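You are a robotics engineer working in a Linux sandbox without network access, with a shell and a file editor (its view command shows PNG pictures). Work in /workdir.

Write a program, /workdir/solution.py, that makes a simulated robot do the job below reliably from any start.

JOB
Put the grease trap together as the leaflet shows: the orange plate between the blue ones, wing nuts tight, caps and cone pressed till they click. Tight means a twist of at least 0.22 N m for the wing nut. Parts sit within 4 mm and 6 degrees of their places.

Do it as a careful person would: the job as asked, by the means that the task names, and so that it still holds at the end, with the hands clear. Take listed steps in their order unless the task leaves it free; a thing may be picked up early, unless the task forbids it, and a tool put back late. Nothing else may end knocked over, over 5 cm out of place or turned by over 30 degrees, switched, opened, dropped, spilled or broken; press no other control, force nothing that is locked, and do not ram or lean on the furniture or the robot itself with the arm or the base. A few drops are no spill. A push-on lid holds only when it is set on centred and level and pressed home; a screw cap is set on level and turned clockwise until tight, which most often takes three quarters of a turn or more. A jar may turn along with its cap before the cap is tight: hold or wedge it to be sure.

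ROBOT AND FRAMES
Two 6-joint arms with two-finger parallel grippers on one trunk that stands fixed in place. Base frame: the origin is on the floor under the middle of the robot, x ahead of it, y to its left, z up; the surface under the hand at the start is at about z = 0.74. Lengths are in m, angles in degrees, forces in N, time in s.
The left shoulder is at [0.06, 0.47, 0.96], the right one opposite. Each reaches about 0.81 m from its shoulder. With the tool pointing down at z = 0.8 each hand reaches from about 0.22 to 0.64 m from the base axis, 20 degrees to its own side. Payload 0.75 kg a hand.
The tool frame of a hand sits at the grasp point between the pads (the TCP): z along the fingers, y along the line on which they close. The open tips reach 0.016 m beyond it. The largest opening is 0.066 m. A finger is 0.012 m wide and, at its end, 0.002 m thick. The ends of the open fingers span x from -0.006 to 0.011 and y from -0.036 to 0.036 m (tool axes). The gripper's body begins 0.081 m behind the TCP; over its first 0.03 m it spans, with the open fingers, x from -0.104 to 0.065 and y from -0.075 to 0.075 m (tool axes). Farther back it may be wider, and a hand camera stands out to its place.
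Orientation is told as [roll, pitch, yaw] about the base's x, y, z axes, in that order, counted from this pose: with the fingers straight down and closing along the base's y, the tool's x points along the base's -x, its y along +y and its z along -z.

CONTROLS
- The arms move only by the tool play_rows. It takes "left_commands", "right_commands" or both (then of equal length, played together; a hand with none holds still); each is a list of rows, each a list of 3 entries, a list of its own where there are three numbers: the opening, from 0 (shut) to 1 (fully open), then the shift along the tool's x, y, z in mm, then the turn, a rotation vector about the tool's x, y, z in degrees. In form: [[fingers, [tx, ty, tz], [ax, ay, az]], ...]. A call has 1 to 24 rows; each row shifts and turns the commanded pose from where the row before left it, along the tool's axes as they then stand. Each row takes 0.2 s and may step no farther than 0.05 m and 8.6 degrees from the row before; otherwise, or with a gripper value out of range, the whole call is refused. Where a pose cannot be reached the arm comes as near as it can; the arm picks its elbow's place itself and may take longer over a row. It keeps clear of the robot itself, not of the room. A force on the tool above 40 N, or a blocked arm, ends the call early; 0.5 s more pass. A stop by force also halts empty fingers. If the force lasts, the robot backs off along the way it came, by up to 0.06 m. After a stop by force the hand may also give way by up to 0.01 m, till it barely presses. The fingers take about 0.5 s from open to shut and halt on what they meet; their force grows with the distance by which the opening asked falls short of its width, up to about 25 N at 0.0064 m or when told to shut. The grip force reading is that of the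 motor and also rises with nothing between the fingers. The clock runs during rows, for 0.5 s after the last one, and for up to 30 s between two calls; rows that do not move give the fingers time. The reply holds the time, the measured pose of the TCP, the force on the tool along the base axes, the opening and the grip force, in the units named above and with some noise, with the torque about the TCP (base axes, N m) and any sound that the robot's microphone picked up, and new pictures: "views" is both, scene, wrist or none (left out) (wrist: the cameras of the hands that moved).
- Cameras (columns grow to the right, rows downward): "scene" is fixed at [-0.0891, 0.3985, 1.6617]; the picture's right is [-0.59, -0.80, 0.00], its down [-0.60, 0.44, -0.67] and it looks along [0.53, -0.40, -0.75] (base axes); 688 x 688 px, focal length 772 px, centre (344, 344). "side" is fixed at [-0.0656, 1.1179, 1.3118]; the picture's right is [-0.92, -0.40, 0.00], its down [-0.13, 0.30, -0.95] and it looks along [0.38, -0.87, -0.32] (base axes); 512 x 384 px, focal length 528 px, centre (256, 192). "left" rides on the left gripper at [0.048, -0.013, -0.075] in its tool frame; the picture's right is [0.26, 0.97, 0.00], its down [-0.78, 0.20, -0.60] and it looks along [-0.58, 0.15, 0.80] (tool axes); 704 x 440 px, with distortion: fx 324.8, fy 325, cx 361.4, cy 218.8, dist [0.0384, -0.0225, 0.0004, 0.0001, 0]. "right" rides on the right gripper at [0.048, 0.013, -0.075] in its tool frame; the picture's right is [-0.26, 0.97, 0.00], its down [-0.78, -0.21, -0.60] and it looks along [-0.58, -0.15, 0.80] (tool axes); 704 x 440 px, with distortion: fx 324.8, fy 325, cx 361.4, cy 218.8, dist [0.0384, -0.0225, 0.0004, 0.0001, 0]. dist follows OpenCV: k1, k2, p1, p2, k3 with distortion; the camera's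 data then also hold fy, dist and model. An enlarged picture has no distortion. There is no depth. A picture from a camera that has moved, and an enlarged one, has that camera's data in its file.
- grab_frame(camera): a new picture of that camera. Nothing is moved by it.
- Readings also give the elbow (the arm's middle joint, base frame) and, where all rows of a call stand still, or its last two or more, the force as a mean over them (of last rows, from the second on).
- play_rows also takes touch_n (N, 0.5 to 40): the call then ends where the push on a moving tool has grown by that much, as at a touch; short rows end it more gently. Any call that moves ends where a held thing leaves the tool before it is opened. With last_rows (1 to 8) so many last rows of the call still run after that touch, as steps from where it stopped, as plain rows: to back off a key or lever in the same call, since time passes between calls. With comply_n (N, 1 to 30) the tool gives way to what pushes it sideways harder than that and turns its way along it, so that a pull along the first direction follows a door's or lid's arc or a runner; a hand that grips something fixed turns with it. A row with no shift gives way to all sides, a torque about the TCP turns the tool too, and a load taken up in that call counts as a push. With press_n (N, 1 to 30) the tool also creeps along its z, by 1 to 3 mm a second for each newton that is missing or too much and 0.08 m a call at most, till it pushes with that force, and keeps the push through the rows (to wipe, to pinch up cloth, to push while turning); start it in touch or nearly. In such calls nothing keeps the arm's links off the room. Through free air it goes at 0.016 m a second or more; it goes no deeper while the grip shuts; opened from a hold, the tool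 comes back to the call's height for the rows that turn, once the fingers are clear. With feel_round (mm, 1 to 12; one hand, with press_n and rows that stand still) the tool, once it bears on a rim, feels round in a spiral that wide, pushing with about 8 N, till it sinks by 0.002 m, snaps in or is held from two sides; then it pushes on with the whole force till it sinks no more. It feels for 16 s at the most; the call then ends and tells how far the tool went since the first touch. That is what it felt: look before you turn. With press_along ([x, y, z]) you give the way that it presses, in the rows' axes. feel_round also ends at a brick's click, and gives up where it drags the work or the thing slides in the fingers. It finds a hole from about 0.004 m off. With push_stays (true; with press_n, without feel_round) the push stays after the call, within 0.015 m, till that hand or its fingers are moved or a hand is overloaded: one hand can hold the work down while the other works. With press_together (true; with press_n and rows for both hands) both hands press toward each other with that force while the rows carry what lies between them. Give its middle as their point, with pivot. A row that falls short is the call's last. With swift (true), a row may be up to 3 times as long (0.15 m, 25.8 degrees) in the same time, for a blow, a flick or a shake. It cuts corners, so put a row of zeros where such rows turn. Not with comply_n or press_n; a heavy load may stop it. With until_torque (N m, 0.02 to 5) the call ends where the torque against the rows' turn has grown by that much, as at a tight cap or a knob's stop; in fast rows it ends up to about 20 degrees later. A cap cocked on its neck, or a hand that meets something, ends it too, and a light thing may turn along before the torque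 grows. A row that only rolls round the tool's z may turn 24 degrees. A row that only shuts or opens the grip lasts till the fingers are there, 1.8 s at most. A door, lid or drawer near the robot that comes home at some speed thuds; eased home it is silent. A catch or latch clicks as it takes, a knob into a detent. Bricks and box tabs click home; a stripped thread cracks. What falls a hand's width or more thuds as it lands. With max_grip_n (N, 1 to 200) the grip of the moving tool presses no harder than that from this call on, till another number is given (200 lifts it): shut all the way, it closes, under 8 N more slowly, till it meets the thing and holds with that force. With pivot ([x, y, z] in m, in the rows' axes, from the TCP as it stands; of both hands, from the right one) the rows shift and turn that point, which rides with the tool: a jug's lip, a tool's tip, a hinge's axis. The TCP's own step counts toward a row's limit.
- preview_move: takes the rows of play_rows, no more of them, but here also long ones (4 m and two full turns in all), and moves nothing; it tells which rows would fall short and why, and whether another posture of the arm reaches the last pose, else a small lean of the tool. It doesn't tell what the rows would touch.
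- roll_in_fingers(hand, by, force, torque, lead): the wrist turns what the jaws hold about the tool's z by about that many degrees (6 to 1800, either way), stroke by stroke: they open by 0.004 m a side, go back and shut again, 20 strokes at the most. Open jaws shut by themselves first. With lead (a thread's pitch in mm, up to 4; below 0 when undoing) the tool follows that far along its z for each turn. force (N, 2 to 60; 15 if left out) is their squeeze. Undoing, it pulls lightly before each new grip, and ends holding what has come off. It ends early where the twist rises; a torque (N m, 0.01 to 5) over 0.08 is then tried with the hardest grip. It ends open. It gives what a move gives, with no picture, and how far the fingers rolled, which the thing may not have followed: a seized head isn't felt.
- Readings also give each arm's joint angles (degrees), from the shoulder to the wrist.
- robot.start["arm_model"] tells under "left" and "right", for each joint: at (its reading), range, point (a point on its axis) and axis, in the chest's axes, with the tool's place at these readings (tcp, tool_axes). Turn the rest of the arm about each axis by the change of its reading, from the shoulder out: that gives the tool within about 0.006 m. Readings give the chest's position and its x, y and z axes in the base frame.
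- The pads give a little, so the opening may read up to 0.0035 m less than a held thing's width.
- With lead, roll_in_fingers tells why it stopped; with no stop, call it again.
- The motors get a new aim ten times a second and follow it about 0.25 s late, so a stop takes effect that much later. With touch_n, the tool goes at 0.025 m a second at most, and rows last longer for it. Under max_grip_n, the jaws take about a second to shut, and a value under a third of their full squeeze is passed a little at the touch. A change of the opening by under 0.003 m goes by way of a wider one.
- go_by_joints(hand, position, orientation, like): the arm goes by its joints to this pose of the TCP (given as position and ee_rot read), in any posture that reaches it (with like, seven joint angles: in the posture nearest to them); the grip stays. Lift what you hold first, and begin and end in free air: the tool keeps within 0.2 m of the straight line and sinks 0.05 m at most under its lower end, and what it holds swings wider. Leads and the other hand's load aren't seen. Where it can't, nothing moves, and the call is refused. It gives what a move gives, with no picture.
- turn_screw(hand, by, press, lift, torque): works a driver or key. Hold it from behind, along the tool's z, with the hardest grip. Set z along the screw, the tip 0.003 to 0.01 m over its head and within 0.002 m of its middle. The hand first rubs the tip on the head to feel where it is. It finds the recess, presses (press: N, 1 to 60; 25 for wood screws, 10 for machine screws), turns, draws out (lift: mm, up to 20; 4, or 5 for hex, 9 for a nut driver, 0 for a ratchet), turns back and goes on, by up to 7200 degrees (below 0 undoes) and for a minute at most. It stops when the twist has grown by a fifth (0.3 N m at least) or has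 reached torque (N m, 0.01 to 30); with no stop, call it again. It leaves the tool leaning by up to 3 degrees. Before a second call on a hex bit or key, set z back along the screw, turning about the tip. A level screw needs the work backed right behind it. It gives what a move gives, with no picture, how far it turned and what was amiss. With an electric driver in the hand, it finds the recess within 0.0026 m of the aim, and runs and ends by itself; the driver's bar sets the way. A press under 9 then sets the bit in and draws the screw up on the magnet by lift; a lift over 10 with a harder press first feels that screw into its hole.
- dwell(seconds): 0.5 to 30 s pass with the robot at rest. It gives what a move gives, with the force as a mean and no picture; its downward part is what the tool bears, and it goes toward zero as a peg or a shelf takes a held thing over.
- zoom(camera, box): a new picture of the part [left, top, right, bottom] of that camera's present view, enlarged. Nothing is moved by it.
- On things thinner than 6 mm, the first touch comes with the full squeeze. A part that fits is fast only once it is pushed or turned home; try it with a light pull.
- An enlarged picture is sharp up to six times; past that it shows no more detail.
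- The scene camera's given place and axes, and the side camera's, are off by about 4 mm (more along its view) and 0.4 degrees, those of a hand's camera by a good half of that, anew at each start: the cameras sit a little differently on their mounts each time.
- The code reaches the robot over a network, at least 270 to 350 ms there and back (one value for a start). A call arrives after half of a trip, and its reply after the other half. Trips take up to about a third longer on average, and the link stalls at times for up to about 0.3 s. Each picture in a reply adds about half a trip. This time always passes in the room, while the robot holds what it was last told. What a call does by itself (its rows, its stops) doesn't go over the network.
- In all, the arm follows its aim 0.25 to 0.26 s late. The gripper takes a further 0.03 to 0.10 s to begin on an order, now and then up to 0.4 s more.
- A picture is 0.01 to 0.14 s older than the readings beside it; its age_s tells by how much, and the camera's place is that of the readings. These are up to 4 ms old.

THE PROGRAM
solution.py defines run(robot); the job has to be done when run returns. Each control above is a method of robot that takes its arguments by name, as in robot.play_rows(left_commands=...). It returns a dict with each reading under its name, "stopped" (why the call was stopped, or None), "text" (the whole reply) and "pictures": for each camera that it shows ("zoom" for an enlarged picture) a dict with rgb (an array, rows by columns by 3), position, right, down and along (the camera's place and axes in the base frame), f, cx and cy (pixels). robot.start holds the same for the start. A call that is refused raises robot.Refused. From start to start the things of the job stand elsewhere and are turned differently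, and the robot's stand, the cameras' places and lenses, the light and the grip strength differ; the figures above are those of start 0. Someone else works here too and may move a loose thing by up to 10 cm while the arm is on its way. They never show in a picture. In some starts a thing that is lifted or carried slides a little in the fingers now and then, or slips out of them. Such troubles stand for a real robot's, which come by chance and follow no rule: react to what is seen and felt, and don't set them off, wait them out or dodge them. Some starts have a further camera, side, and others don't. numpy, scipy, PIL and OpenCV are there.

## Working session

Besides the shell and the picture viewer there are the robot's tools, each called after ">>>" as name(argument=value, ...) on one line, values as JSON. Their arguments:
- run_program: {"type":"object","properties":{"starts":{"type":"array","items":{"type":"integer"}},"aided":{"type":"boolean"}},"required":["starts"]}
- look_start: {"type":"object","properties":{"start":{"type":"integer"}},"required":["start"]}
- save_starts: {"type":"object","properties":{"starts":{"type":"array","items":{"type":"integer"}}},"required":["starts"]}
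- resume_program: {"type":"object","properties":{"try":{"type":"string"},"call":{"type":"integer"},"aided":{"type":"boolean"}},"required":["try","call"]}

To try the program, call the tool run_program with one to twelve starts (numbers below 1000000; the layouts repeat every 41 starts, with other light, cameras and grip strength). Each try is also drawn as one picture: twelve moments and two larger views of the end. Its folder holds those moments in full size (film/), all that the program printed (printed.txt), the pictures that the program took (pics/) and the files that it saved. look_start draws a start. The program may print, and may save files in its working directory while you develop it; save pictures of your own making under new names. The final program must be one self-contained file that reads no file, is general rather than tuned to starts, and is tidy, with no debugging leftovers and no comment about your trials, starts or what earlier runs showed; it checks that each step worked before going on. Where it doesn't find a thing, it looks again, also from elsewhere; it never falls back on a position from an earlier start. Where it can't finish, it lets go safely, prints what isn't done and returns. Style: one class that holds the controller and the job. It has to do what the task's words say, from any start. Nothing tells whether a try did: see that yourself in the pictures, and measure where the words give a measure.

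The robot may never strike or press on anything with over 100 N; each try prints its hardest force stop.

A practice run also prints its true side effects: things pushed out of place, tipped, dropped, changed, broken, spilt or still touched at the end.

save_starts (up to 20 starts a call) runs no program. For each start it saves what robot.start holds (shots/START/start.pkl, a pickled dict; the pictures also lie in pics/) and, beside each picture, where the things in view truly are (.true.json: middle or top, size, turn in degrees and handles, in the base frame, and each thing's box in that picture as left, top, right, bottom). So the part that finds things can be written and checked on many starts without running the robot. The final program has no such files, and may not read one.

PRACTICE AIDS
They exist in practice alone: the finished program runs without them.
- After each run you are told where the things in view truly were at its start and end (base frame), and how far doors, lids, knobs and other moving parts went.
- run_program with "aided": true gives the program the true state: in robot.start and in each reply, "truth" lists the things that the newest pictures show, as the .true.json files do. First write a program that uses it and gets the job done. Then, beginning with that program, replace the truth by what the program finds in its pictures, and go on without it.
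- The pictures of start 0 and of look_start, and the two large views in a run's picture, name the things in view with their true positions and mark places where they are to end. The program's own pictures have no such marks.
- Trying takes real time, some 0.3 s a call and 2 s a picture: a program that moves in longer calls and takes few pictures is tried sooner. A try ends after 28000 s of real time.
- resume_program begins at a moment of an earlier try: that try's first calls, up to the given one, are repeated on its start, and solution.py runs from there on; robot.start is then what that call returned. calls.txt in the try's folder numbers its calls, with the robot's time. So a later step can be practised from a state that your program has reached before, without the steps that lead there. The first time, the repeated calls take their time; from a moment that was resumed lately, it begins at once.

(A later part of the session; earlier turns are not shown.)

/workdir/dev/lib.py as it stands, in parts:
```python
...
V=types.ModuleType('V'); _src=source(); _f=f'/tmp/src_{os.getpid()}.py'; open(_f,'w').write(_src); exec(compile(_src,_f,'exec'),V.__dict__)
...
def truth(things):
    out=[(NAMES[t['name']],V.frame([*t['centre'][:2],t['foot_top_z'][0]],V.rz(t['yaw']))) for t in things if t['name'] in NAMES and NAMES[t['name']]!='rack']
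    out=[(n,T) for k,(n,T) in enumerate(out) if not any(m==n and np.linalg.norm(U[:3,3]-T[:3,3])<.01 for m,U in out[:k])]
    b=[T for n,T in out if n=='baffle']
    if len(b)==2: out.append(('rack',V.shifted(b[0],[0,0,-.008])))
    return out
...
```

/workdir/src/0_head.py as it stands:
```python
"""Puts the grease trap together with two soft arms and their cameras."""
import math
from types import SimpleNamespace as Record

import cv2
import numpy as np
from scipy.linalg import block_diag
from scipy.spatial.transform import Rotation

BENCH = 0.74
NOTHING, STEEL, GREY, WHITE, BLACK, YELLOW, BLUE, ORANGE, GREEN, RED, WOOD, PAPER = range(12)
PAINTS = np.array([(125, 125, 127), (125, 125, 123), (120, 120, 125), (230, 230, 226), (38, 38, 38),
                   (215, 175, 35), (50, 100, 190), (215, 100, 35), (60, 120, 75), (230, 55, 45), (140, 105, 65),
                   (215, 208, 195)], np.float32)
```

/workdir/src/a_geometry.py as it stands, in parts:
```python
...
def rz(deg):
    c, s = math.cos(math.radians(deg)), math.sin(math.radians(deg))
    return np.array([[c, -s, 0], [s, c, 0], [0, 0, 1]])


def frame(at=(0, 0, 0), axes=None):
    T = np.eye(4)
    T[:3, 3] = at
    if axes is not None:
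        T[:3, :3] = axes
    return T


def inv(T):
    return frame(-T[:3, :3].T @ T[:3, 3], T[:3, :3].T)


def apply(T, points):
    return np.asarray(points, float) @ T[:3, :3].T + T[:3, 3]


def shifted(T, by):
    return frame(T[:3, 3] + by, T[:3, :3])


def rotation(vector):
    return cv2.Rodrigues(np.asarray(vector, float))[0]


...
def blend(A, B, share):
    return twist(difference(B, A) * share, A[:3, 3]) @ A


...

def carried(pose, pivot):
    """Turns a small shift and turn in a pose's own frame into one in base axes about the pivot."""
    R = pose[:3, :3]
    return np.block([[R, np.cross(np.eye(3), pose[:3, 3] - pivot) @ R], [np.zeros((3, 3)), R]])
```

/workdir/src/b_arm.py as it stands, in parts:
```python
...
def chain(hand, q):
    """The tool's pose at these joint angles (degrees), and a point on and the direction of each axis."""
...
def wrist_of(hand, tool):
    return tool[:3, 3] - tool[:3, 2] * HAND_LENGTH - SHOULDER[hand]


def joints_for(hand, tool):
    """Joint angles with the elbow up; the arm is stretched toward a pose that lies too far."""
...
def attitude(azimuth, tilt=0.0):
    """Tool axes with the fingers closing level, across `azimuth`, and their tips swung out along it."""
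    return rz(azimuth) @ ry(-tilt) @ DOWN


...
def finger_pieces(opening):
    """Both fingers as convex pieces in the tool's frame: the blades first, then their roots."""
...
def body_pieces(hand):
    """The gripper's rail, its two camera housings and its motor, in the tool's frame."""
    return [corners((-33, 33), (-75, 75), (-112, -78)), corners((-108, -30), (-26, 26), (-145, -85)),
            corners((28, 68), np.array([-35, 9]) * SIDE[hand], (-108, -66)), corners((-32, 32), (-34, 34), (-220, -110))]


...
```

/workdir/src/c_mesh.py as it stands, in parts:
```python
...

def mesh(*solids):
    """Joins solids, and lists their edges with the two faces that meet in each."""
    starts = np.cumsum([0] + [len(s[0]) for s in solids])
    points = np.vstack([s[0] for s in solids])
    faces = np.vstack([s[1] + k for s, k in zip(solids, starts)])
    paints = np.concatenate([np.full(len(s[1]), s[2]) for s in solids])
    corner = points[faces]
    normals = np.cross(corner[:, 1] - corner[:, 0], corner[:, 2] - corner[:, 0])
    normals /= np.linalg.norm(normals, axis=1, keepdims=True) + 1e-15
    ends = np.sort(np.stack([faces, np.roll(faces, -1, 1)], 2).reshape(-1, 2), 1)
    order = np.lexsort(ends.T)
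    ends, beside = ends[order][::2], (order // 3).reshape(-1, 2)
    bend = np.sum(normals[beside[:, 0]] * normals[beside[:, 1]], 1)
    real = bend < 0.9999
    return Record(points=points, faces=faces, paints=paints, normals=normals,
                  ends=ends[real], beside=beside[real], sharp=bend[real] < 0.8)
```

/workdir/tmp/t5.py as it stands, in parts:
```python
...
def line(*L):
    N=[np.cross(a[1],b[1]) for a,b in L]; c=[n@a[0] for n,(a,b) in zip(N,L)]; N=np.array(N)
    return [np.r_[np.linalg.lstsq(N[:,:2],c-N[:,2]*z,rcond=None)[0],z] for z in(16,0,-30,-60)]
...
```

```bash
cd /workdir && python3 - <<'E'
s=open('src/0_head.py').read()
s=s.replace("import math\n","import math\nfrom functools import lru_cache\n").replace("from scipy.spatial.transform","from scipy.spatial import ConvexHull, cKDTree\nfrom scipy.spatial.transform")
open('src/0_head.py','w').write(s)
s=open('src/a_geometry.py').read()
s=s.replace("\n\n\n\ndef carried","\n\n\ndef carried").replace('''def rotation(vector)''','''def lifted(T, by):
    return shifted(T, [0, 0, by])


def distance(A, B):
    return float(np.linalg.norm(A[:3, 3] - B[:3, 3]))


def rotation(vector)''')
open('src/a_geometry.py','w').write(s)
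s=open('src/c_mesh.py').read()
s=s.replace('''def mesh(*solids):''','''def surface(points, faces, step):
    """Points spread over triangles, about `step` apart."""
    corner = points[faces]
    area = np.linalg.norm(np.cross(corner[:, 1] - corner[:, 0], corner[:, 2] - corner[:, 0]), axis=1) / 2
    corner = np.repeat(corner, (4 * area / step ** 2).astype(int) + 2, 0)
    shares = np.random.default_rng(0).dirichlet([0.7] * 3, len(corner))
    cloud = np.vstack([points, np.einsum("nk,nkc->nc", shares, corner)])
    return cloud[np.unique(np.rint(cloud / step).astype(int) @ [1, 2000, 2000 ** 2], return_index=True)[1]]


def mesh(*solids):''').replace('''    return Record(points=points, faces=faces, paints=paints, normals=normals,
                  ends=ends[real], beside=beside[real], sharp=bend[real] < 0.8)''','''    return Record(points=points, faces=faces, paints=paints, normals=normals,
                  ends=ends[real], beside=beside[real], sharp=bend[real] < 0.8,
                  low=points.min(0), high=points.max(0), radius=np.linalg.norm(points[:, :2], axis=1).max(),
                  cloud=surface(points, faces, 0.01), tree=cKDTree(surface(points, faces, 0.002)))''')
open('src/c_mesh.py','w').write(s)
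E
cat > src/f_plan.py <<'E'
# ---------------------------------------------------------------- grips and seats (mm)

PAD = np.array([0.0035, 0, 0.01])
GAP_TO_TAKE, GAP_TO_LEAVE = 0.007, 0.0045
TILTS = (0, 10, 20, 28, 35, 42, 49)
ROUND = range(0, 360, 15)


def grip_at(x, y, tips, azimuth, tilt):
    """The tool's pose for pads that close on the upright line (x, y), with the tips down to that height."""
    height = tips + 6.5 * math.cos(math.radians(tilt)) + 5.5 * abs(math.sin(math.radians(tilt)))
    return frame(np.array([x, y, height]) / 1000, attitude(azimuth, tilt)) @ frame(-PAD)


def kind(width, tips, azimuths, rise, entry, alike=True):
    """How a part is gripped, and how far it rises off the bench and off its seat.

    Its grips come in families, whose members the part's symmetry makes alike.
    """
    tilts = TILTS + tuple(-t for t in TILTS[1:5])
    families = [[grip_at(0, 0, tips, a, t) for a in azimuths] for t in tilts]
    return Record(width=width / 1000, rise=rise / 1000, entry=entry / 1000,
                  families=families if alike else [[grip] for family in families for grip in family])


KINDS = {"basket": kind(12, 52, (0, 180), 30, 87), "baffle": kind(11.4, 87, (90, 270), 60, 122),
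         "weir": kind(11.4, 87, (90, 270), 60, 122), "pipe": kind(32, 74, ROUND, 30, 122),
         "cap": kind(40.8, 2.5, ROUND, 35, 50), "lid": kind(13.4, 10, (0, 180), 30, 30, alike=False),
         "nut": kind(19, 2.5, (0, 180), 35, 28), "cone": kind(52, 39, ROUND, 30, 38),
         "vent": kind(36.2, 2.5, ROUND, 35, 28)}


def seat(host, x, z, hand, turns=(0,)):
    return Record(host=host, hand=hand, places=[frame([x / 1000, 0, z / 1000], rz(turn)) for turn in turns])


SEATS = {"basket": seat("tank", -92.3, LEDGE, "left"),
         "baffle in": seat("tank", SLOTS["baffle in"], FLOOR, "left"),
         "baffle out": seat("tank", SLOTS["baffle out"], FLOOR, "left"),
         "weir": seat("tank", SLOTS["weir"], FLOOR, "left"),
         "pipe": seat("tank", SOCKET, 10, "right"), "cap": seat("pipe", 0, 73, "right"),
         "lid": seat("tank", 0, RIM, "right"),
         "nut in": seat("tank", -STUD, RIM + 4, "left", range(0, 180, 15)),
         "nut out": seat("tank", STUD, RIM + 4, "right", range(0, 180, 15)),
         "cone": seat("lid", INLET, 4, "right"), "vent": seat("lid", SOCKET, 4, "right")}


def kind_of(name):
    return KINDS[name.split()[0]]


def shape_of(name):
    return SHAPES[name.split()[0]]


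def seats_of(name, layout):
    return [layout[SEATS[name].host] @ place for place in SEATS[name].places]


def built_up_to(name, layout):
    """The layout with all that precedes this part in its seat."""
    layout = dict(layout)
    for earlier in list(SEATS)[:list(SEATS).index(name)]:
        layout[earlier] = seats_of(earlier, layout)[0]
    return layout


def without(layout, *names):
    return {name: pose for name, pose in layout.items() if name not in names}


# ---------------------------------------------------------------- room for the arms

FAR, STAND_FRONT, STAND_TOP = 0.03, 0.175, 0.85


@lru_cache(None)
def hand_cloud(hand, millimetres):
    """Points on a hand with this opening, and the margin that each is to keep."""
    pieces = finger_pieces(millimetres / 1000) + body_pieces(hand)
    points = np.vstack([surface(piece, ConvexHull(piece).simplices, 0.005 if k < 2 else 0.012)
                        for k, piece in enumerate(pieces)])
    return points, np.clip(0.0027 - 0.04 * points[:, 2], 0.002, 0.008)


def gap_to(layout, points, margins):
    """By how much points clear the bench, the robot's stand and the things, beyond their margins."""
    gap = min(FAR, np.min(points[:, 2] - BENCH - margins) + 0.0015,
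              np.min(np.maximum(points[:, 0] - STAND_FRONT, points[:, 2] - STAND_TOP) - margins))
    low, high = points.min(0) - FAR, points.max(0) + FAR
    for name, pose in layout.items():
        shape = shape_of(name)
        if np.linalg.norm(pose[:3, 3] - np.clip(pose[:3, 3], low, high)) > math.hypot(shape.radius, shape.high[2]):
            continue
        local = apply(inv(pose), points)
        near = np.flatnonzero(np.abs(local - np.clip(local, shape.low, shape.high)).max(1) - margins < gap)
        if len(near):
            gap = min(gap, np.min(shape.tree.query(local[near], distance_upper_bound=FAR)[0] - margins[near]))
    return gap


def clearance(layout, hand, tool, opening, load=None):
    """The gap that a hand, its forearm and the points that it carries leave."""
    points, margins = hand_cloud(hand, round(opening * 1000))
    arm = chain(hand, joints_for(hand, tool))
    forearm = np.linspace(arm.points[2], arm.points[4], 16) - [0, 0, 0.03]
    gap = min(gap_to(layout, apply(tool, points), margins), gap_to(layout, forearm, np.full(16, 0.025)) + 0.02)
    return gap if load is None else min(gap, gap_to(layout, apply(tool, load), np.full(len(load), 0.002)))


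def strain(hand, tool):
    """How awkward a pose is for the arm; infinite where it can't take it."""
    reach = np.linalg.norm(wrist_of(hand, tool))
    if reach > REACH or tool[2, 2] > -0.6:
        return math.inf
    q = joints_for(hand, tool)
    slack = np.min(np.minimum(q - LIMITS[:, 0], LIMITS[:, 1] - q))
    if slack < 0:
        return math.inf
    return ((max(reach - 0.55, 0) / 0.04) ** 2 + (max(15 - slack, 0) / 15) ** 2 + (q[3] / 70) ** 2
            + 0.3 * (q[5] / 100) ** 2 + (max(35 - q[4], 0) / 20) ** 2 + 3 * (1 + tool[2, 2]))


def best_grip(layout, hand, poses, family, opening, rise, limit):
    """The best way to have a part at one of these poses in a family's grips, if it costs under the limit."""
    best, options = None, []
    for pose in poses:
        for grip in family:
            tool = pose @ grip
            cost = strain(hand, lifted(tool, rise))
            if cost < limit:
                options.append(Record(cost=max(cost, strain(hand, tool)), tool=tool, pose=pose, grip=grip))
    for option in sorted(options, key=lambda o: o.cost):
        if option.cost >= limit:
            break
        gap = clearance(layout, hand, option.tool, opening)
        if gap > 0:
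            gap = min(gap, clearance(layout, hand, lifted(option.tool, 0.03), opening))
        option.cost += 1.5 * max(1 - gap / 0.008, 0) ** 2
        if gap > 0 and option.cost < limit:
            best, limit = option, option.cost
    return best


def plan_transfer(layout, name, hand, goals, rise, limit=12.0):
    """One grip in which the hand can both take the part and set it down at one of the goals, or None."""
    part, rest, best = kind_of(name), without(layout, name), None
    width = part.width
    for family in part.families:
        put = best_grip(rest, hand, goals, family, width + 2 * GAP_TO_LEAVE, rise, limit)
        take = put and best_grip(rest, hand, [layout[name]], family, min(width + 2 * GAP_TO_TAKE, WIDEST),
                                 part.rise, limit - put.cost)
        if take and clearance({name: layout[name]}, hand, take.tool, min(width + 2 * GAP_TO_TAKE, WIDEST)) > 0:
            limit = take.cost + put.cost
            best = Record(name=name, hand=hand, grip=take.grip, goal=put.tool @ inv(take.grip), cost=limit)
    return best


def plan_fitting(layout, name):
    return plan_transfer(layout, name, SEATS[name].hand, seats_of(name, layout), kind_of(name).entry)
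E
cat > tmp/lays.py <<'E'
import sys; sys.path.insert(0,'/workdir/dev')
from lib import *
D=pickle.load(open('/workdir/tmp/truths.pkl','rb'))
def layout(st):
    T=truth(D[st%41]); L={}
    if st%41==35: T.append(('tank',V.frame([.635,-.05,.74],V.rz(-90))))
    for n,t in T:
        if n not in('baffle','nut'): L[n]=t
    b=sorted([t for n,t in T if n=='baffle'],key=lambda t:V.distance(t,L['weir'])); L['baffle in'],L['baffle out']=b[1],b[0]
    b=sorted([t for n,t in T if n=='nut'],key=lambda t:np.linalg.norm(t[:3,3]-V.SHOULDER['left'])); L['nut in'],L['nut out']=b
    return L
def tilt(T): return round(np.degrees(np.arccos(-T[2,2])))
E
cat > tmp/t1.py <<'E'
from lays import *
for st in range(41):
    L=layout(st); t0=time.time(); xt=L['tank'][0,3]
    L={n:t for n,t in L.items() if n in('tank','rack','lid','weir','baffle in','baffle out')}
    L['tank']=V.frame([max(.39,xt-.2),.02,.74],V.rz(-90)); out=[]
    for n in('baffle in','baffle out','weir','lid'):
        p=V.plan_fitting(V.built_up_to(n,L),n)
        out.append((round(p.cost,1),tilt(p.goal@p.grip)) if p else None)
    print(st,round(xt,3),out,round(time.time()-t0,2))
E
cd tmp && python3 t1.py
```

```text
0 0.535 [None, (np.float64(2.2), 28), (np.float64(0.7), 20), (np.float64(1.0), 20)] 0.61
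1 0.535 [None, (np.float64(2.1), 35), (np.float64(1.0), 20), (np.float64(1.0), 20)] 0.59
2 0.585 [None, (np.float64(2.4), 42), (np.float64(3.0), 42), (np.float64(1.0), 20)] 0.69
3 0.535 [None, (np.float64(2.0), 28), (np.float64(1.1), 20), (np.float64(1.0), 20)] 0.51
4 0.535 [None, (np.float64(2.3), 28), (np.float64(0.8), 20), (np.float64(1.0), 20)] 0.57
5 0.535 [None, (np.float64(2.4), 28), (np.float64(0.9), 20), (np.float64(1.0), 20)] 0.48
6 0.635 [None, (np.float64(4.7), 42), (np.float64(1.1), 28), (np.float64(1.3), 20)] 0.42
7 0.535 [None, (np.float64(2.0), 35), (np.float64(1.7), 35), (np.float64(1.0), 20)] 0.57
8 0.635 [None, (np.float64(3.6), 35), (np.float64(1.2), 28), (np.float64(1.4), 20)] 0.42
9 0.585 [None, (np.float64(1.9), 28), (np.float64(0.7), 20), (np.float64(1.1), 20)] 0.53
10 0.585 [None, (np.float64(3.0), 42), (np.float64(4.8), 49), (np.float64(1.2), 10)] 0.81
11 0.535 [None, (np.float64(2.2), 28), (np.float64(0.8), 20), (np.float64(1.2), 10)] 0.48
12 0.585 [None, (np.float64(2.8), 35), (np.float64(1.3), 28), (np.float64(1.1), 20)] 0.73
13 0.485 [None, (np.float64(1.9), 28), (np.float64(0.7), 20), (np.float64(1.0), 20)] 0.58
14 0.535 [None, (np.float64(2.1), 28), (np.float64(0.7), 20), (np.float64(1.0), 20)] 0.5
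15 0.535 [None, (np.float64(1.9), 28), (np.float64(1.1), 28), (np.float64(1.1), 20)] 0.55
16 0.585 [None, (np.float64(2.3), 28), (np.float64(0.9), 20), (np.float64(0.9), 10)] 0.5
17 0.585 [None, (np.float64(2.4), 35), (np.float64(1.6), 28), (np.float64(1.1), 20)] 0.54
18 0.485 [None, (np.float64(2.1), 28), (np.float64(0.7), 20), (np.float64(1.0), 20)] 0.58
19 0.635 [None, None, (np.float64(1.5), 28), (np.float64(1.3), 20)] 0.46
20 0.585 [None, (np.float64(2.1), 28), (np.float64(0.7), 20), (np.float64(1.0), 20)] 0.36
21 0.585 [None, (np.float64(2.0), 28), (np.float64(0.7), 20), (np.float64(1.0), 20)] 0.38
22 0.535 [None, (np.float64(2.1), 28), (np.float64(0.7), 20), (np.float64(1.0), 20)] 0.48
23 0.535 [None, (np.float64(2.0), 28), (np.float64(0.7), 20), (np.float64(1.0), 20)] 0.4
24 0.585 [None, (np.float64(2.1), 28), (np.float64(0.7), 20), (np.float64(1.0), 20)] 0.47
25 0.535 [None, (np.float64(2.1), 28), (np.float64(0.7), 20), (np.float64(0.9), 10)] 0.44
26 0.585 [None, (np.float64(2.2), 28), (np.float64(0.8), 20), (np.float64(1.1), 20)] 0.49
27 0.535 [None, (np.float64(2.1), 35), (np.float64(1.2), 28), (np.float64(0.9), 20)] 0.53
28 0.535 [None, (np.float64(2.1), 28), (np.float64(0.7), 20), (np.float64(1.0), 10)] 0.45
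29 0.585 [None, (np.float64(1.9), 28), (np.float64(0.7), 20), (np.float64(1.0), 20)] 0.4
30 0.535 [None, (np.float64(2.0), 28), (np.float64(0.7), 20), (np.float64(1.0), 20)] 0.44
31 0.535 [None, (np.float64(2.3), 28), (np.float64(0.8), 20), (np.float64(1.1), 20)] 0.46
32 0.585 [None, (np.float64(2.6), 35), (np.float64(1.1), 20), (np.float64(1.0), 20)] 0.56
33 0.585 [None, (np.float64(2.1), 35), (np.float64(1.0), 20), (np.float64(0.9), 10)] 0.44
34 0.585 [None, (np.float64(2.0), 35), (np.float64(1.3), 28), (np.float64(1.0), 20)] 0.69
35 0.635 [None, (np.float64(2.8), 42), (np.float64(2.3), 35), None] 0.58
36 0.585 [None, (np.float64(2.0), 28), (np.float64(0.7), 20), (np.float64(0.8), 20)] 0.51
37 0.585 [None, (np.float64(2.0), 35), (np.float64(1.1), 28), (np.float64(1.0), 20)] 0.74
38 0.585 [None, (np.float64(2.3), 35), (np.float64(1.3), 28), (np.float64(1.0), 20)] 0.77
39 0.535 [None, (np.float64(2.2), 28), (np.float64(0.8), 20), (np.float64(1.0), 10)] 0.58
40 0.585 [None, (np.float64(2.3), 35), (np.float64(2.9), 42), (np.float64(1.0), 20)] 0.71
```

```bash
cd /workdir && cat > src/f_plan.py <<'E'
# ---------------------------------------------------------------- grips and seats (mm)

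PAD = np.array([0.0035, 0, 0.01])
GAP_TO_TAKE, GAP_TO_LEAVE = 0.007, 0.004
TILTS = (0, 10, 20, 28, 35, 42, 49, -10, -20, -28, -35)
ROUND, ALONG_X, ALONG_Y = range(0, 360, 15), (0, 180), (90, 270)
IN_END, OUT_END = -1, 1


def grip_at(tips, azimuth, tilt, back=0):
    """The tool's pose for pads that close on a part's upright axis, or `back` of it, with the tips that low."""
    height = tips + 6.5 * math.cos(math.radians(tilt)) + 5.5 * abs(math.sin(math.radians(tilt)))
    return frame(rz(azimuth) @ [-back, 0, height] / 1000, attitude(azimuth, tilt)) @ frame(-PAD)


def kind(width, holds, azimuths, rise, entry, turns, tilts=TILTS, alike=True):
    """How a part is gripped, and how far it has to rise off the bench and off its seat.

    Each hold is (tips, back, cost). The grips come in families, whose members the part's symmetry makes alike.
    """
    families = [Record(cost=cost, grips=[grip_at(tips, a, t, back * np.sign(t)) for a in group])
                for tips, back, cost in holds for t in tilts
                for group in ([azimuths] if alike else [[a] for a in azimuths])]
    return Record(width=width / 1000, rise=rise / 1000, entry=entry / 1000, families=families, turns=turns)


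PLATE = kind(11.4, [(88, 0, 0), (88, 11, 0.4), (94.5, 11, 1.0)], ALONG_Y, 60, 122, ())
KINDS = {"baffle": PLATE, "weir": PLATE,
         "basket": kind(12, [(53, 0, 0)], ALONG_X, 30, 87, range(0, 180, 30)),
         "pipe": kind(32, [(74, 0, 0)], ROUND, 30, 122, (0,)),
         "cap": kind(40.8, [(2.5, 0, 0)], ROUND, 35, 50, (0,)),
         "lid": kind(13.4, [(10, 0, 0)], ALONG_X, 30, 30, range(0, 360, 30), alike=False),
         "nut": kind(19, [(2.5, 0, 0)], ALONG_X, 35, 28, range(0, 180, 15)),
         "cone": kind(52, [(39, 0, 0)], ROUND, 30, 38, (0,)),
         "vent": kind(36.2, [(2.5, 0, 0)], ROUND, 35, 28, (0,))}


def seat(host, x, z, end, turns=(0,), tilt=55):
    """A part's place on its host, the end of the tank whose hand fits it, and how far that hand may lean."""
    return Record(host=host, end=end, tilt=tilt, places=[frame([x / 1000, 0, z / 1000], rz(turn)) for turn in turns])


SEATS = {"basket": seat("tank", -92.3, LEDGE, IN_END),
         "baffle in": seat("tank", SLOTS["baffle in"], FLOOR, IN_END),
         "baffle out": seat("tank", SLOTS["baffle out"], FLOOR, IN_END),
         "weir": seat("tank", SLOTS["weir"], FLOOR, IN_END),
         "pipe": seat("tank", SOCKET, 10, OUT_END),
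         "cap": seat("pipe", 0, 73, OUT_END),
         "lid": seat("tank", 0, RIM, OUT_END),
         "nut in": seat("tank", -STUD, RIM + 4, IN_END, range(0, 180, 15), tilt=5),
         "nut out": seat("tank", STUD, RIM + 4, OUT_END, range(0, 180, 15), tilt=5),
         "cone": seat("lid", INLET, 4, OUT_END),
         "vent": seat("lid", SOCKET, 4, OUT_END)}


def kind_of(name):
    return KINDS[name.split()[0]]


def shape_of(name):
    return SHAPES[name.split()[0]]


def hand_at(end, tank):
    return "left" if tank[1, 0] * end > 0 else "right"


def seats_of(name, layout):
    return [layout[SEATS[name].host] @ place for place in SEATS[name].places]


def built_up_to(name, layout):
    """The layout with all that precedes this part in its seat."""
    layout = dict(layout)
    for earlier in list(SEATS)[:list(SEATS).index(name)]:
        layout[earlier] = seats_of(earlier, layout)[0]
    return layout


def without(layout, *names):
    return {name: pose for name, pose in layout.items() if name not in names}


# ---------------------------------------------------------------- room for the arms

FAR, STAND_FRONT, STAND_TOP = 0.03, 0.175, 0.85


@lru_cache(None)
def hand_cloud(hand, millimetres):
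    """Points on a hand with this opening, and the margin that each is to keep."""
    pieces = finger_pieces(millimetres / 1000) + body_pieces(hand)
    points = np.vstack([surface(piece, ConvexHull(piece).simplices, 0.005 if k < 2 else 0.012)
                        for k, piece in enumerate(pieces)])
    return points, np.clip(0.0027 - 0.04 * points[:, 2], 0.002, 0.008)


def gap_to(layout, points, margins, gap=FAR):
    """By how much points clear the things, beyond their margins."""
    margins = np.broadcast_to(margins, len(points))
    low, high = points.min(0) - FAR, points.max(0) + FAR
    for name, pose in layout.items():
        shape = shape_of(name)
        if np.linalg.norm(pose[:3, 3] - np.clip(pose[:3, 3], low, high)) > math.hypot(shape.radius, shape.high[2]):
            continue
        local = apply(inv(pose), points)
        near = np.flatnonzero(np.abs(local - np.clip(local, shape.low, shape.high)).max(1) - margins < gap)
        if len(near):
            gap = min(gap, np.min(shape.tree.query(local[near], distance_upper_bound=FAR)[0] - margins[near]))
    return gap


def clearance(layout, hand, tool, opening, load=()):
    """The gap that a hand, its forearm and the points that it carries leave to the bench, stand and things."""
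    points, margins = hand_cloud(hand, round(opening * 1000))
    points, margins = apply(tool, np.vstack([points, *load])), np.r_[margins, [0.002] * sum(map(len, load))]
    gap = min(FAR, np.min(points[:, 2] - BENCH - margins) + 0.008,
              np.min(np.maximum(points[:, 0] - STAND_FRONT, points[:, 2] - STAND_TOP) - margins))
    if np.min(points[:, 2] - BENCH - margins) < -0.0005:
        return -FAR
    arm = chain(hand, joints_for(hand, tool))
    forearm = np.linspace(arm.points[2], arm.points[4], 16) - [0, 0, 0.04]
    return gap_to(layout, forearm, 0.0, gap_to(layout, points, margins, gap))


def strain(hand, tool):
    """How awkward a pose is for the arm; infinite where it can't take it."""
    reach = np.linalg.norm(wrist_of(hand, tool))
    if reach > REACH or tool[2, 2] > -0.6:
        return math.inf
    q = joints_for(hand, tool)
    slack = np.min(np.minimum(q - LIMITS[:, 0], LIMITS[:, 1] - q))
    if slack < 0:
        return math.inf
    return ((max(reach - 0.55, 0) / 0.04) ** 2 + (max(15 - slack, 0) / 15) ** 2 + (q[3] / 70) ** 2
            + 0.3 * (q[5] / 100) ** 2 + (max(35 - q[4], 0) / 20) ** 2 + 3 * (1 + tool[2, 2]))


def crowding(gap):
    return 1.5 * max(1 - gap / 0.008, 0) ** 2 if gap > 0 else math.inf


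def wide_for(width):
    return min(width + 2 * GAP_TO_TAKE, WIDEST)


def best_grip(layout, hand, poses, grips, opening, rise, limit):
    """The best way to have a part at one of these poses in one of these grips, if it costs under the limit."""
    best, options = None, []
    for pose in poses:
        for grip in grips:
            tool = pose @ grip
            cost = strain(hand, lifted(tool, rise))
            if cost < limit:
                options.append(Record(cost=max(cost, strain(hand, tool)), tool=tool, grip=grip))
    for option in sorted(options, key=lambda o: o.cost):
        if option.cost >= limit:
            break
        cost = option.cost + crowding(clearance(layout, hand, option.tool, opening))
        if cost < limit and clearance(layout, hand, lifted(option.tool, 0.035), opening) > 0:
            best, limit, option.cost = option, cost, cost
    return best


def plan_transfer(layout, name, hand, goals, rise=None, tilt=55):
    """One grip in which the hand can both take the part and set it down at one of the goals, or None."""
    part, rest, best, limit = kind_of(name), without(layout, name), None, 10.0
    wide = wide_for(part.width)
    for family in part.families:
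        if -family.grips[0][2, 2] < math.cos(math.radians(tilt)):
            continue
        take = best_grip(rest, hand, [layout[name]], family.grips, wide, part.rise, limit - family.cost)
        put = take and best_grip(rest, hand, goals, family.grips, part.width + 2 * GAP_TO_LEAVE, rise or part.rise,
                                 limit - family.cost - take.cost)
        if put and clearance({name: layout[name]}, hand, take.tool, wide) > 0:
            limit = family.cost + take.cost + put.cost
            best = Record(name=name, hand=hand, grip=take.grip, goal=put.tool @ inv(take.grip), cost=limit)
    return best


def plan_fitting(layout, name):
    layout = built_up_to(name, layout) | {n: p for n, p in layout.items() if n == "lid" and name in ("cone", "vent") and p[2, 3] > 0.85}
    return plan_transfer(layout, name, hand_at(SEATS[name].end, layout["tank"]), seats_of(name, layout),
                         kind_of(name).entry, SEATS[name].tilt)


# ---------------------------------------------------------------- bringing the work within reach

STATION, WALL = np.array([0.385, 0.02]), 0.003
RACKED = ("baffle in", "baffle out", "weir")


def plan_hold(layout, hand, way):
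    """A pinch on the tank's near wall that the hand can keep all along the way, on its own half."""
    end, near = SIDE[hand] * np.sign(way[0][1, 0]), -np.sign(way[0][0, 1])
    grips = [shifted(grip_at(103, azimuth, tilt), [end * x, near * 0.0735, 0])
             for x in (0.08, 0.09, 0.1) for azimuth in ALONG_X for tilt in TILTS]
    options = [(max(strain(hand, lifted(pose @ grip, 0.035)) for pose in way[::len(way) - 1]), grip) for grip in grips
               if np.min(apply(grip, hand_cloud(hand, 17)[0])[:, 0] * end) > 0.012]
    best, limit = None, 8.0
    for cost, grip in sorted(options, key=lambda o: o[0]):
        if cost < limit:
            cost += crowding(min(clearance(layout | {"tank": pose}, hand, pose @ grip, wide_for(WALL)) for pose in way))
        if cost < limit:
            best, limit = grip, cost
    return best


def plan_haul(layout, bench):
    """A way for the tank to where both arms can do their share, the pinches for it and the room that it takes."""
    start = layout["tank"]
    fixed = {name: pose for name, pose in layout.items() if name in ("rack", "lid", *RACKED)}
    spots = [np.array([x, y]) for x in np.arange(max(bench[0, 0] + 0.08, 0.29), 0.47, 0.015)
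             for y in np.arange(-0.025, 0.07, 0.015)]
    spots.sort(key=lambda at: np.linalg.norm((at - STATION) * [1, 1.5]))
    tank = SHAPES["tank"].cloud
    for at in spots:
        station = frame([*at, BENCH], rz(90 * np.sign(start[1, 0])))
        for lag in (1, 2, 4):
            way = [blend(start, station, s) for s in np.linspace(0, 1, 9)]
            way = [shifted(pose, [0, (s ** lag - s) * (at[1] - start[1, 3]), 0])
                   for s, pose in zip(np.linspace(0, 1, 9), way)]
            swept = np.vstack([apply(pose, tank) for pose in way[2:]])
            if gap_to(fixed, swept, 0.014) < 0:
                continue
            grips = {hand: plan_hold(fixed, hand, way[::2]) for hand in HANDS}
            if any(grip is None for grip in grips.values()):
                continue
            if not all(plan_fitting(fixed | {"tank": station}, name) for name in RACKED):
                break
            hands = [apply(pose @ grips[hand], hand_cloud(hand, 17)[0][::3]) for hand in HANDS for pose in way]
            return Record(way=way, grips=grips, swept=np.vstack([swept, *hands]))
    return None


def free_spots(layout, name, bench, keep_off, wish):
    """Lists of poses on the bench that leave a part room, spot by spot, the most wished for first."""
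    points = np.vstack([apply(pose, shape_of(other).cloud) for other, pose in without(layout, name).items()] + keep_off)
    taken = cKDTree(points[points[:, 2] < BENCH + 0.125, :2])
    spots = np.mgrid[bench[0, 0]:bench[1, 0]:0.02, bench[0, 1]:bench[1, 1]:0.02].reshape(2, -1).T
    spots = spots[taken.query(spots)[0] > 0.04]
    cloud, turns = shape_of(name).cloud, kind_of(name).turns
    outline = np.vstack([cloud[ConvexHull(cloud[:, :2]).vertices[::2]], cloud[::len(cloud) // 25]])
    room = np.zeros((len(spots), len(turns)))
    for k, turn in enumerate(turns):
        covered = spots[:, None] + (outline @ rz(turn).T)[:, :2]
        inside = ((covered > bench[0] + 0.02) & (covered < bench[1] - 0.02)).all((1, 2))
        room[inside, k] = np.minimum(taken.query(covered[inside], distance_upper_bound=0.09)[0].min(1), 0.09)
    cost = wish(spots) + 2 * (1 - room.max(1) / 0.09) ** 2
    chosen = []
    for k in np.argsort(cost):
        if room[k].max() > 0.025 and all(np.linalg.norm(spots[k] - at) > 0.035 for at in chosen):
            chosen.append(spots[k])
            yield [frame([*spots[k], BENCH], rz(turn)) for turn, own in zip(turns, room[k])
                   if own > max(0.025, room[k].max() - 0.02)]


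def plan_staging(layout, name, bench, later, keep_off):
    """The next move that brings a part to a spot from which it can be fitted in the `later` layout."""
    hand = hand_at(SEATS[name].end, later["tank"])
    movers = [h for h in (hand, OTHER[hand]) if plan_transfer(layout, name, h, [lifted(layout[name], 0.001)])]
    both = layout | {"tank later": later["tank"]}

    def handy(spots):
        reach = np.linalg.norm(spots - SHOULDER[hand][:2], axis=1)
        return (np.maximum(np.abs(reach - 0.42) - 0.07, 0) / 0.06) ** 2 + np.linalg.norm(spots - layout[name][:2, 3], axis=1)

    def between(spots):
        return 15 * np.max([np.linalg.norm(spots - SHOULDER[h][:2], axis=1) for h in HANDS], 0)

    for mover in movers:
        for goals in islice(free_spots(both, name, bench, keep_off, handy), 12):
            plan = plan_transfer(layout, name, mover, goals)
            if plan:
                after = later | {name: plan.goal}
                near = [n for n in SEATS if n in after and distance(after[n], plan.goal) < 0.2 and after[n][2, 3] < BENCH + 0.01]
                if all(plan_fitting(after, n) or (n != name and not plan_fitting(later, n)) for n in near):
                    return plan
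    if movers == [OTHER[hand]]:
        for goals in islice(free_spots(layout, name, bench, [], between), 12):
            plan = plan_transfer(layout, name, OTHER[hand], goals)
            if plan and plan_transfer(layout | {name: plan.goal}, name, hand, [lifted(plan.goal, 0.001)]):
                return plan
    return None
E
sed -i 's/^from functools import lru_cache/from functools import lru_cache\nfrom itertools import islice/' src/0_head.py
cat > tmp/t2.py <<'E'
from lays import *
def sim(st):
    L=layout(st); t0=time.time(); xt,yt=L['tank'][:2,3]
    bench=np.array([[xt-.29,yt-.70],[xt+.12,yt+.70]])
    haul=V.plan_haul(L,bench)
    if not haul: print(st,'NO HAUL'); return
    S=haul.way[-1]; msg=f'{st} tank {L["tank"][:2,3]}->{S[:2,3].round(3)} {[tilt(g) for g in haul.grips.values()]} t{time.time()-t0:.0f} '
    moves=[]
    for it in range(14):
        block=[n for n in V.SEATS if n not in V.RACKED and V.gap_to({n:L[n]},haul.swept,.012)<0]
        later=V.without(L,*block)|{'tank':S}
        todo=block+[n for n in V.SEATS if n not in V.RACKED and n not in block and not V.plan_fitting(later,n)]
        if not todo: break
        for n in todo:
            p=V.plan_staging(L,n,bench,V.without(later,*todo),[haul.swept])
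            if p: break
        if not p: msg+=f'STUCK {todo}'; break
        L[n]=p.goal; moves.append(f'{n}:{p.hand[0]}{tilt(p.goal@p.grip)}')
    L['tank']=S; fit=[]
    for n in V.SEATS:
        p=V.plan_fitting(L,n); fit.append(f'{n}:{tilt(p.goal@p.grip)}/{p.cost:.1f}' if p else n+':NONE')
    print(msg,' '.join(moves),f't{time.time()-t0:.0f}\n      ',' '.join(fit),flush=True)
for st in map(int,sys.argv[1:]): sim(st)
E
cd tmp && timeout 500 python3 t2.py 0 6 13 19
```

```text
0 tank [ 0.54 -0.05]->[0.39 0.02] [20, 20] t1 STUCK ['nut out'] pipe:r28 cap:r10 nut in:l10 cone:r0 t29
       basket:0/0.1 baffle in:20/3.0 baffle out:28/2.1 weir:20/0.7 pipe:0/0.0 cap:0/0.4 lid:20/1.0 nut in:0/1.4 nut out:NONE cone:35/2.2 vent:10/1.7
6 tank [ 0.64 -0.05]->[0.42 0.02] [42, 28] t1  basket:l0 cap:r20 nut in:r10 nut in:l10 cone:r0 nut out:r28 t23
       basket:0/0.1 baffle in:20/2.7 baffle out:35/2.7 weir:28/1.1 pipe:10/0.2 cap:0/0.4 lid:20/1.1 nut in:0/1.3 nut out:0/1.5 cone:42/2.6 vent:10/1.4
13 tank [ 0.48 -0.15]->[0.36 0.02] [28, 20] t1  basket:l0 pipe:r0 cap:r0 nut in:r20 nut in:l20 t25
       basket:0/0.2 baffle in:20/2.7 baffle out:28/1.6 weir:20/0.6 pipe:0/0.0 cap:0/0.4 lid:10/0.9 nut in:0/1.3 nut out:0/1.7 cone:35/2.0 vent:0/1.3
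19 NO HAUL
```

```bash
cd /workdir/tmp && cat >> lays.py <<'E'
def topview(L,bench,swept=None,title='',L0=None):
    s=500; im=np.full((int(.75*s),int(1.7*s),3),40,np.uint8)
    P=lambda p:np.stack([(.8-p[...,1])*s,(.9-p[...,0])*s],-1).astype(int)
    cv2.rectangle(im,tuple(P(bench[0])),tuple(P(bench[1])),(90,90,90),-1)
    def dots(p,c):
        q=P(p); q=q[(q>=0).all(1)&(q<im.shape[1::-1]).all(1)]; im[q[:,1],q[:,0]]=c
    if swept is not None: dots(swept[swept[:,2]<.865],(130,110,130))
    for n,t in L.items():
        sh=V.shape_of(n); dots(V.apply(t,sh.tree.data),V.PAINTS[sh.paints[0]][::-1] if n not in('tank','cone') else (200,200,170))
        if L0 and V.distance(L0[n],t)>.001: cv2.line(im,tuple(P(L0[n][:3,3])),tuple(P(t[:3,3])),(0,255,255))
    for h in V.HANDS:
        for r in(.3,.6): cv2.circle(im,tuple(P(V.SHOULDER[h])),int(r*s),(0,120,0))
    cv2.putText(im,title,(5,20),0,.7,(255,255,255)); return im
E
python3 - <<'E'
s=open('t2.py').read()
s=s.replace("if not haul: print(st,'NO HAUL'); return","if not haul: print(st,'NO HAUL'); return topview(L,bench,None,str(st))\n    L0=dict(L)")
s=s.replace("for st in map(int,sys.argv[1:]): sim(st)","    return topview(L,bench,haul.swept,str(st),L0)\nfrom multiprocessing import Pool\nmontage(Pool(2).map(sim,list(map(int,sys.argv[1:])),1),2 if len(sys.argv)<8 else 4)")
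open('t2.py','w').write(s)
E
OMP_NUM_THREADS=1 timeout 500 python3 t2.py 0 6 13 19
```

```text
0 tank [ 0.54 -0.05]->[0.39 0.02] [20, 20] t1 STUCK ['nut out'] pipe:r28 cap:r10 nut in:l10 cone:r0 t29
       basket:0/0.1 baffle in:20/3.0 baffle out:28/2.1 weir:20/0.7 pipe:0/0.0 cap:0/0.4 lid:20/1.0 nut in:0/1.4 nut out:NONE cone:35/2.2 vent:10/1.7
6 tank [ 0.64 -0.05]->[0.42 0.02] [42, 28] t1  basket:l0 cap:r20 nut in:r10 nut in:l10 cone:r0 nut out:r28 t29
       basket:0/0.1 baffle in:20/2.7 baffle out:35/2.7 weir:28/1.1 pipe:10/0.2 cap:0/0.4 lid:20/1.1 nut in:0/1.3 nut out:0/1.5 cone:42/2.6 vent:10/1.4
13 tank [ 0.48 -0.15]->[0.36 0.02] [28, 20] t1  basket:l0 pipe:r0 cap:r0 nut in:r20 nut in:l20 t24
       basket:0/0.2 baffle in:20/2.7 baffle out:28/1.6 weir:20/0.6 pipe:0/0.0 cap:0/0.4 lid:10/0.9 nut in:0/1.3 nut out:0/1.7 cone:35/2.0 vent:0/1.3
19 NO HAUL
```

View /workdir/tmp/m.png

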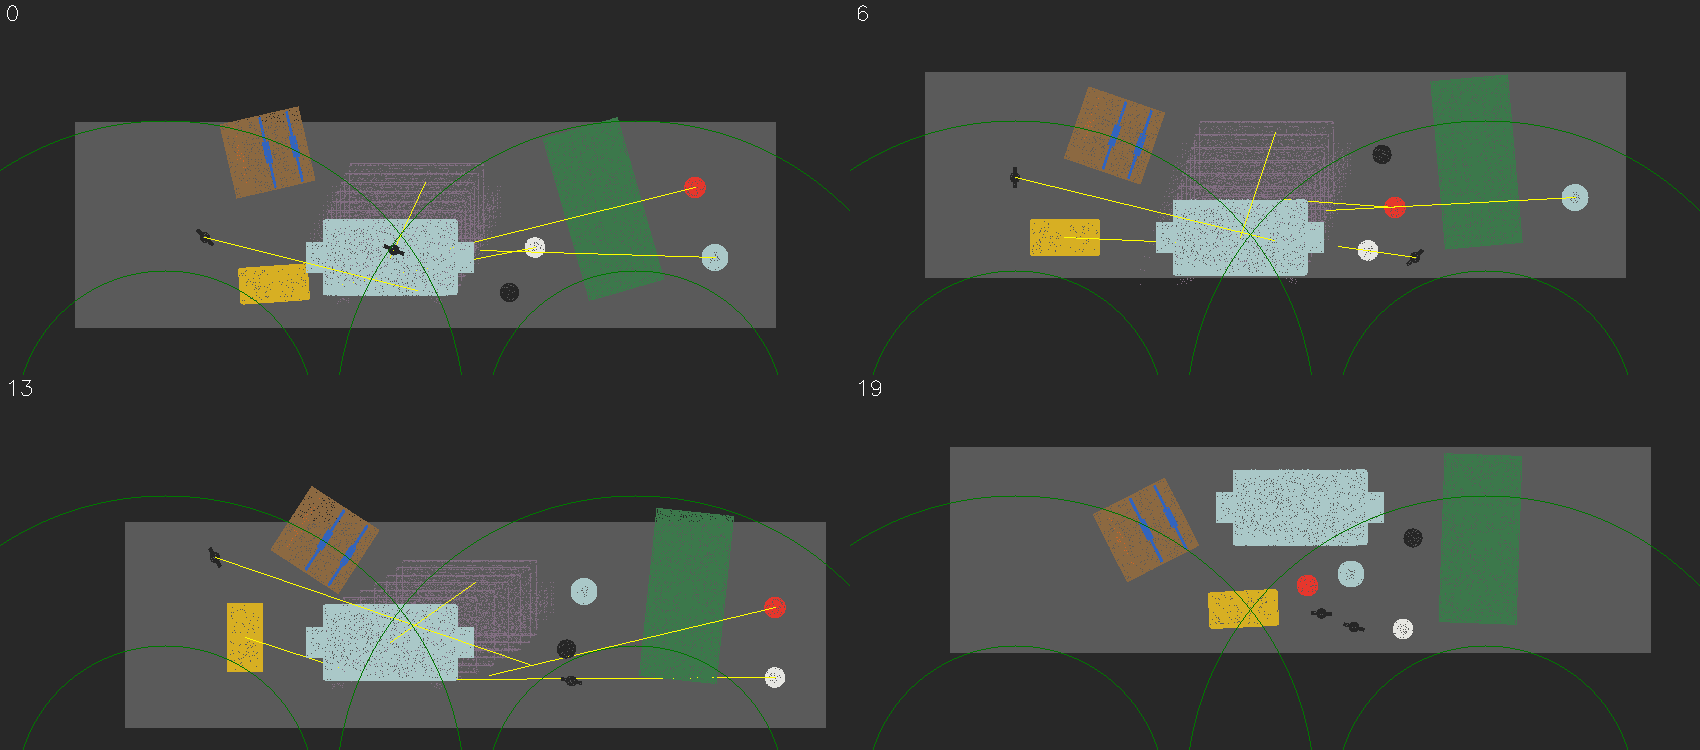

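```bash
cd /workdir/tmp && cat > t3.py <<'E'
from lays import *
L=layout(0); L=V.without(L,'pipe','cap','nut in','cone')
for h in V.HANDS:
  for f in V.KINDS['nut'].families:
    for g in f.grips:
        T=L['nut out']@g; s=V.strain(h,V.lifted(T,.035))
        if s<99: print(h,tilt(T),round(s,1),round(V.clearance(V.without(L,'nut out'),h,T,.033)*1000,1),round(V.clearance({},h,T,.033)*1000,1),round(V.clearance({'nut':L['nut out']},h,T,.033)*1000,1))
L=layout(19); fixed={n:p for n,p in L.items() if n in('rack','lid',*V.RACKED)}
for h,e in(('left',-1),('right',1)):
  for x in(.07,.08,.09,.1,.11):
    for az in(0,180):
      for t in V.TILTS:
        T=L['tank']@V.shifted(V.grip_at(103,az,t),[e*x,-.0735,0]); s=V.strain(h,V.lifted(T,.035)); r=np.linalg.norm(V.wrist_of(h,V.lifted(T,.035)))
        if r<.61 and h=='left': print(h,x,az,t,round(r,3),round(s,1),round(V.clearance(fixed,h,T,.017)*1000,1),round(V.clearance({'tank':L['tank']},h,T,.017)*1000,1))
E
python3 t3.py
```

```text
left 0 0.7 -5.3 8.5 5.6
left 0 0.5 -5.6 8.5 5.6
left 10 1.9 -6.0 8.5 5.5
left 10 0.2 -5.3 8.5 5.5
left 20 0.4 -6.0 8.6 5.3
left 28 0.8 -6.9 8.6 5.2
left 35 1.2 -6.3 8.6 5.1
left 42 1.6 -6.6 8.7 5.0
left 49 2.2 -6.7 8.7 5.1
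left 10 0.5 -5.9 8.6 5.4
left 20 0.6 -6.2 8.7 5.2
left 28 0.8 -7.2 8.8 5.1
left 35 1.1 -6.7 8.9 5.1
right 0 2.2 -5.6 8.5 5.6
right 10 0.1 -6.0 8.5 5.5
right 20 0.2 -5.4 8.6 5.3
right 28 0.5 -5.1 8.6 5.1
right 35 1.6 -4.0 8.6 5.0
right 42 3.9 -3.4 8.7 5.1
right 49 5.9 0.6 8.7 5.2
right 10 1.2 -5.7 8.6 5.5
right 20 1.0 -5.6 8.7 5.3
right 28 1.2 -5.2 8.8 5.1
right 35 2.3 -4.8 8.9 5.1
left 0.08 0 49 0.606 inf 30.0 5.0
left 0.09 0 49 0.601 inf 17.6 4.4
left 0.1 0 42 0.608 inf 22.5 3.9
left 0.1 0 49 0.595 inf 11.1 0.0
left 0.11 0 42 0.602 inf 15.6 -1.6
left 0.11 0 49 0.59 2.8 6.0 -2.2
```

```bash
cd /workdir && python3 - <<'E'
import pickle,numpy as np
L=pickle.load(open('runs/011_start3/log.pkl','rb'))
for i in (2,3,4,18,21):
    n,t,k,r,c,l=L[i]
    for a,b in r['pictures'].items(): print(n,k,{x:(y if x!='rgb' else y.shape) for x,y in b.items()}); 
print(L[18][3]['text'], L[18][3].keys()); print(L[17][3]['text'])
print(L[2][3].keys())
L=pickle.load(open('runs/012_start18/log.pkl','rb'))
for n,t,k,r,c,l in L[:14]: print(n,t,{a:(b if a!='left_commands' and a!='right_commands' else len(b)) for a,b in k.items()},{a:(b['rgb'].shape,round(b['f']),b['cx'],b['cy']) for a,b in r.get('pictures',{}).items()})
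E
```

```text
grab_frame {'camera': 'scene'} {'position': array([-0.1776,  0.6239,  1.9638]), 'right': array([-0.7168, -0.6973,  0.    ]), 'down': array([-0.525 ,  0.5397, -0.6581]), 'along': array([ 0.4589, -0.4717, -0.7529]), 'f': 896.2, 'cx': 344.0, 'cy': 344.0, 'age_s': 0.089, 'rgb': (688, 688, 3)}
zoom {'camera': 'scene', 'box': [36, 372, 193, 529]} {'position': array([-0.1776,  0.6239,  1.9638]), 'right': array([-0.7168, -0.6973,  0.    ]), 'down': array([-0.525 ,  0.5397, -0.6581]), 'along': array([ 0.4589, -0.4717, -0.7529]), 'f': 3927.3, 'cx': 1349.7, 'cy': -122.7, 'age_s': 0.104, 'rgb': (688, 688, 3)}
zoom {'camera': 'scene', 'box': [0, 376, 158, 535]} {'position': array([-0.1776,  0.6239,  1.9638]), 'right': array([-0.7168, -0.6973,  0.    ]), 'down': array([-0.525 ,  0.5397, -0.6581]), 'along': array([ 0.4589, -0.4717, -0.7529]), 'f': 3877.9, 'cx': 1488.5, 'cy': -138.5, 'age_s': 0.062, 'rgb': (688, 688, 3)}
zoom {'camera': 'left', 'box': [0, 0, 704, 440]} {'position': array([0.2472, 0.339 , 1.0244]), 'right': array([-0.2547,  0.967 , -0.0064]), 'down': array([0.7757, 0.2082, 0.5957]), 'along': array([ 0.5774,  0.1468, -0.8032]), 'f': 325.5, 'cx': 362.3, 'cy': 219.8, 'age_s': 0.039, 'rgb': (442, 704, 3)}
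zoom {'camera': 'left', 'box': [0, 0, 704, 440]} {'position': array([0.247 , 0.3384, 1.0241]), 'right': array([-0.2543,  0.9672, -0.0051]), 'down': array([0.7767, 0.2073, 0.5948]), 'along': array([ 0.5763,  0.1473, -0.8038]), 'f': 325.5, 'cx': 362.3, 'cy': 219.8, 'age_s': 0.047, 'rgb': (442, 704, 3)}
1.00 times; it has an f, cx and cy of its own dict_keys(['stopped', 'text', '1.00 times; it has an f, cx and cy of its own', 'truth', 'pictures'])
clock: 22.7
left_position: [0.2957, 0.3505, 0.9496]
left_ee_rot: [-0.4, 0.0, -0.1]
left_wrist_force: [-3.2, 2.4, -0.3]
left_mean force: [-3.38, 2.26, -0.15]
left_torque: [0.02, 0.15, 0.01]
left_opening: 0.0658
left_grasp_force: 0.0
left_joint angles: [26.6, -13.6, 0.0, 126.4, 0.4, 67.1, 26.3]
left_elbow: [0.0497, 0.4766, 1.2646]
right_position: [0.2957, -0.3508, 0.9486]
right_ee_rot: [0.3, 0.3, -0.1]
right_wrist_force: [-5.0, -2.4, -0.2]
right_mean force: [-5.53, -2.8, -0.89]
right_torque: [-0.08, 0.28, -0.06]
right_opening: 0.0661
right_grasp_force: 0.1
right_joint angles: [26.5, -13.4, 0.0, 126.5, 0.5, 67.1, 26.4]
right_elbow: [0.0483, -0.4776, 1.2655]
left joints allow a turn about the tool's z of: [200.0, -140.0]
right joints allow a turn about the tool's z of: [140.0, -200.0]
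chest position: [0.0, -0.0, 0.96]
chest axes: [[1.0, 0.0, 0.0], [0.0, 1.0, 0.0], [0.0, 0.0, 1.0]]
dict_keys(['stopped', 'text', 'taken', 'truth', 'pictures'])
play_rows  {'left_commands': 15} {}
play_rows  {'right_commands': 8} {}
zoom wide0 {'camera': 'right', 'box': [0, 0, 704, 440]} {'zoom': ((442, 704, 3), 326, 362.3, 219.8)}
zoom d0 {'camera': 'right', 'box': [407, 208, 557, 302]} {'zoom': ((442, 704, 3), 1531, -211.3, 50.9)}
zoom d0 {'camera': 'right', 'box': [342, 220, 492, 314]} {'zoom': ((442, 704, 3), 1531, 91.6, -5.5)}
zoom d0 {'camera': 'right', 'box': [280, 231, 430, 325]} {'zoom': ((442, 704, 3), 1527, 381.8, -56.2)}
zoom d0 {'camera': 'right', 'box': [213, 75, 363, 169]} {'zoom': ((442, 704, 3), 1535, 696.4, 675.2)}
play_rows  {'right_commands': 5} {}
zoom wide1 {'camera': 'right', 'box': [0, 0, 704, 440]} {'zoom': ((442, 704, 3), 326, 362.3, 219.8)}
zoom d1 {'camera': 'right', 'box': [417, 314, 567, 408]} {'zoom': ((442, 704, 3), 1542, -260.2, -445.6)}
zoom d1 {'camera': 'right', 'box': [282, 330, 432, 423]} {'zoom': ((442, 704, 3), 1534, 372.5, -516.3)}
zoom d1 {'camera': 'right', 'box': [434, 243, 584, 337]} {'zoom': ((442, 704, 3), 1532, -336.6, -112.3)}
play_rows  {'right_commands': 15} {}
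zoom wide2 {'camera': 'right', 'box': [0, 0, 704, 440]} {'zoom': ((442, 704, 3), 326, 362.3, 219.8)}
```

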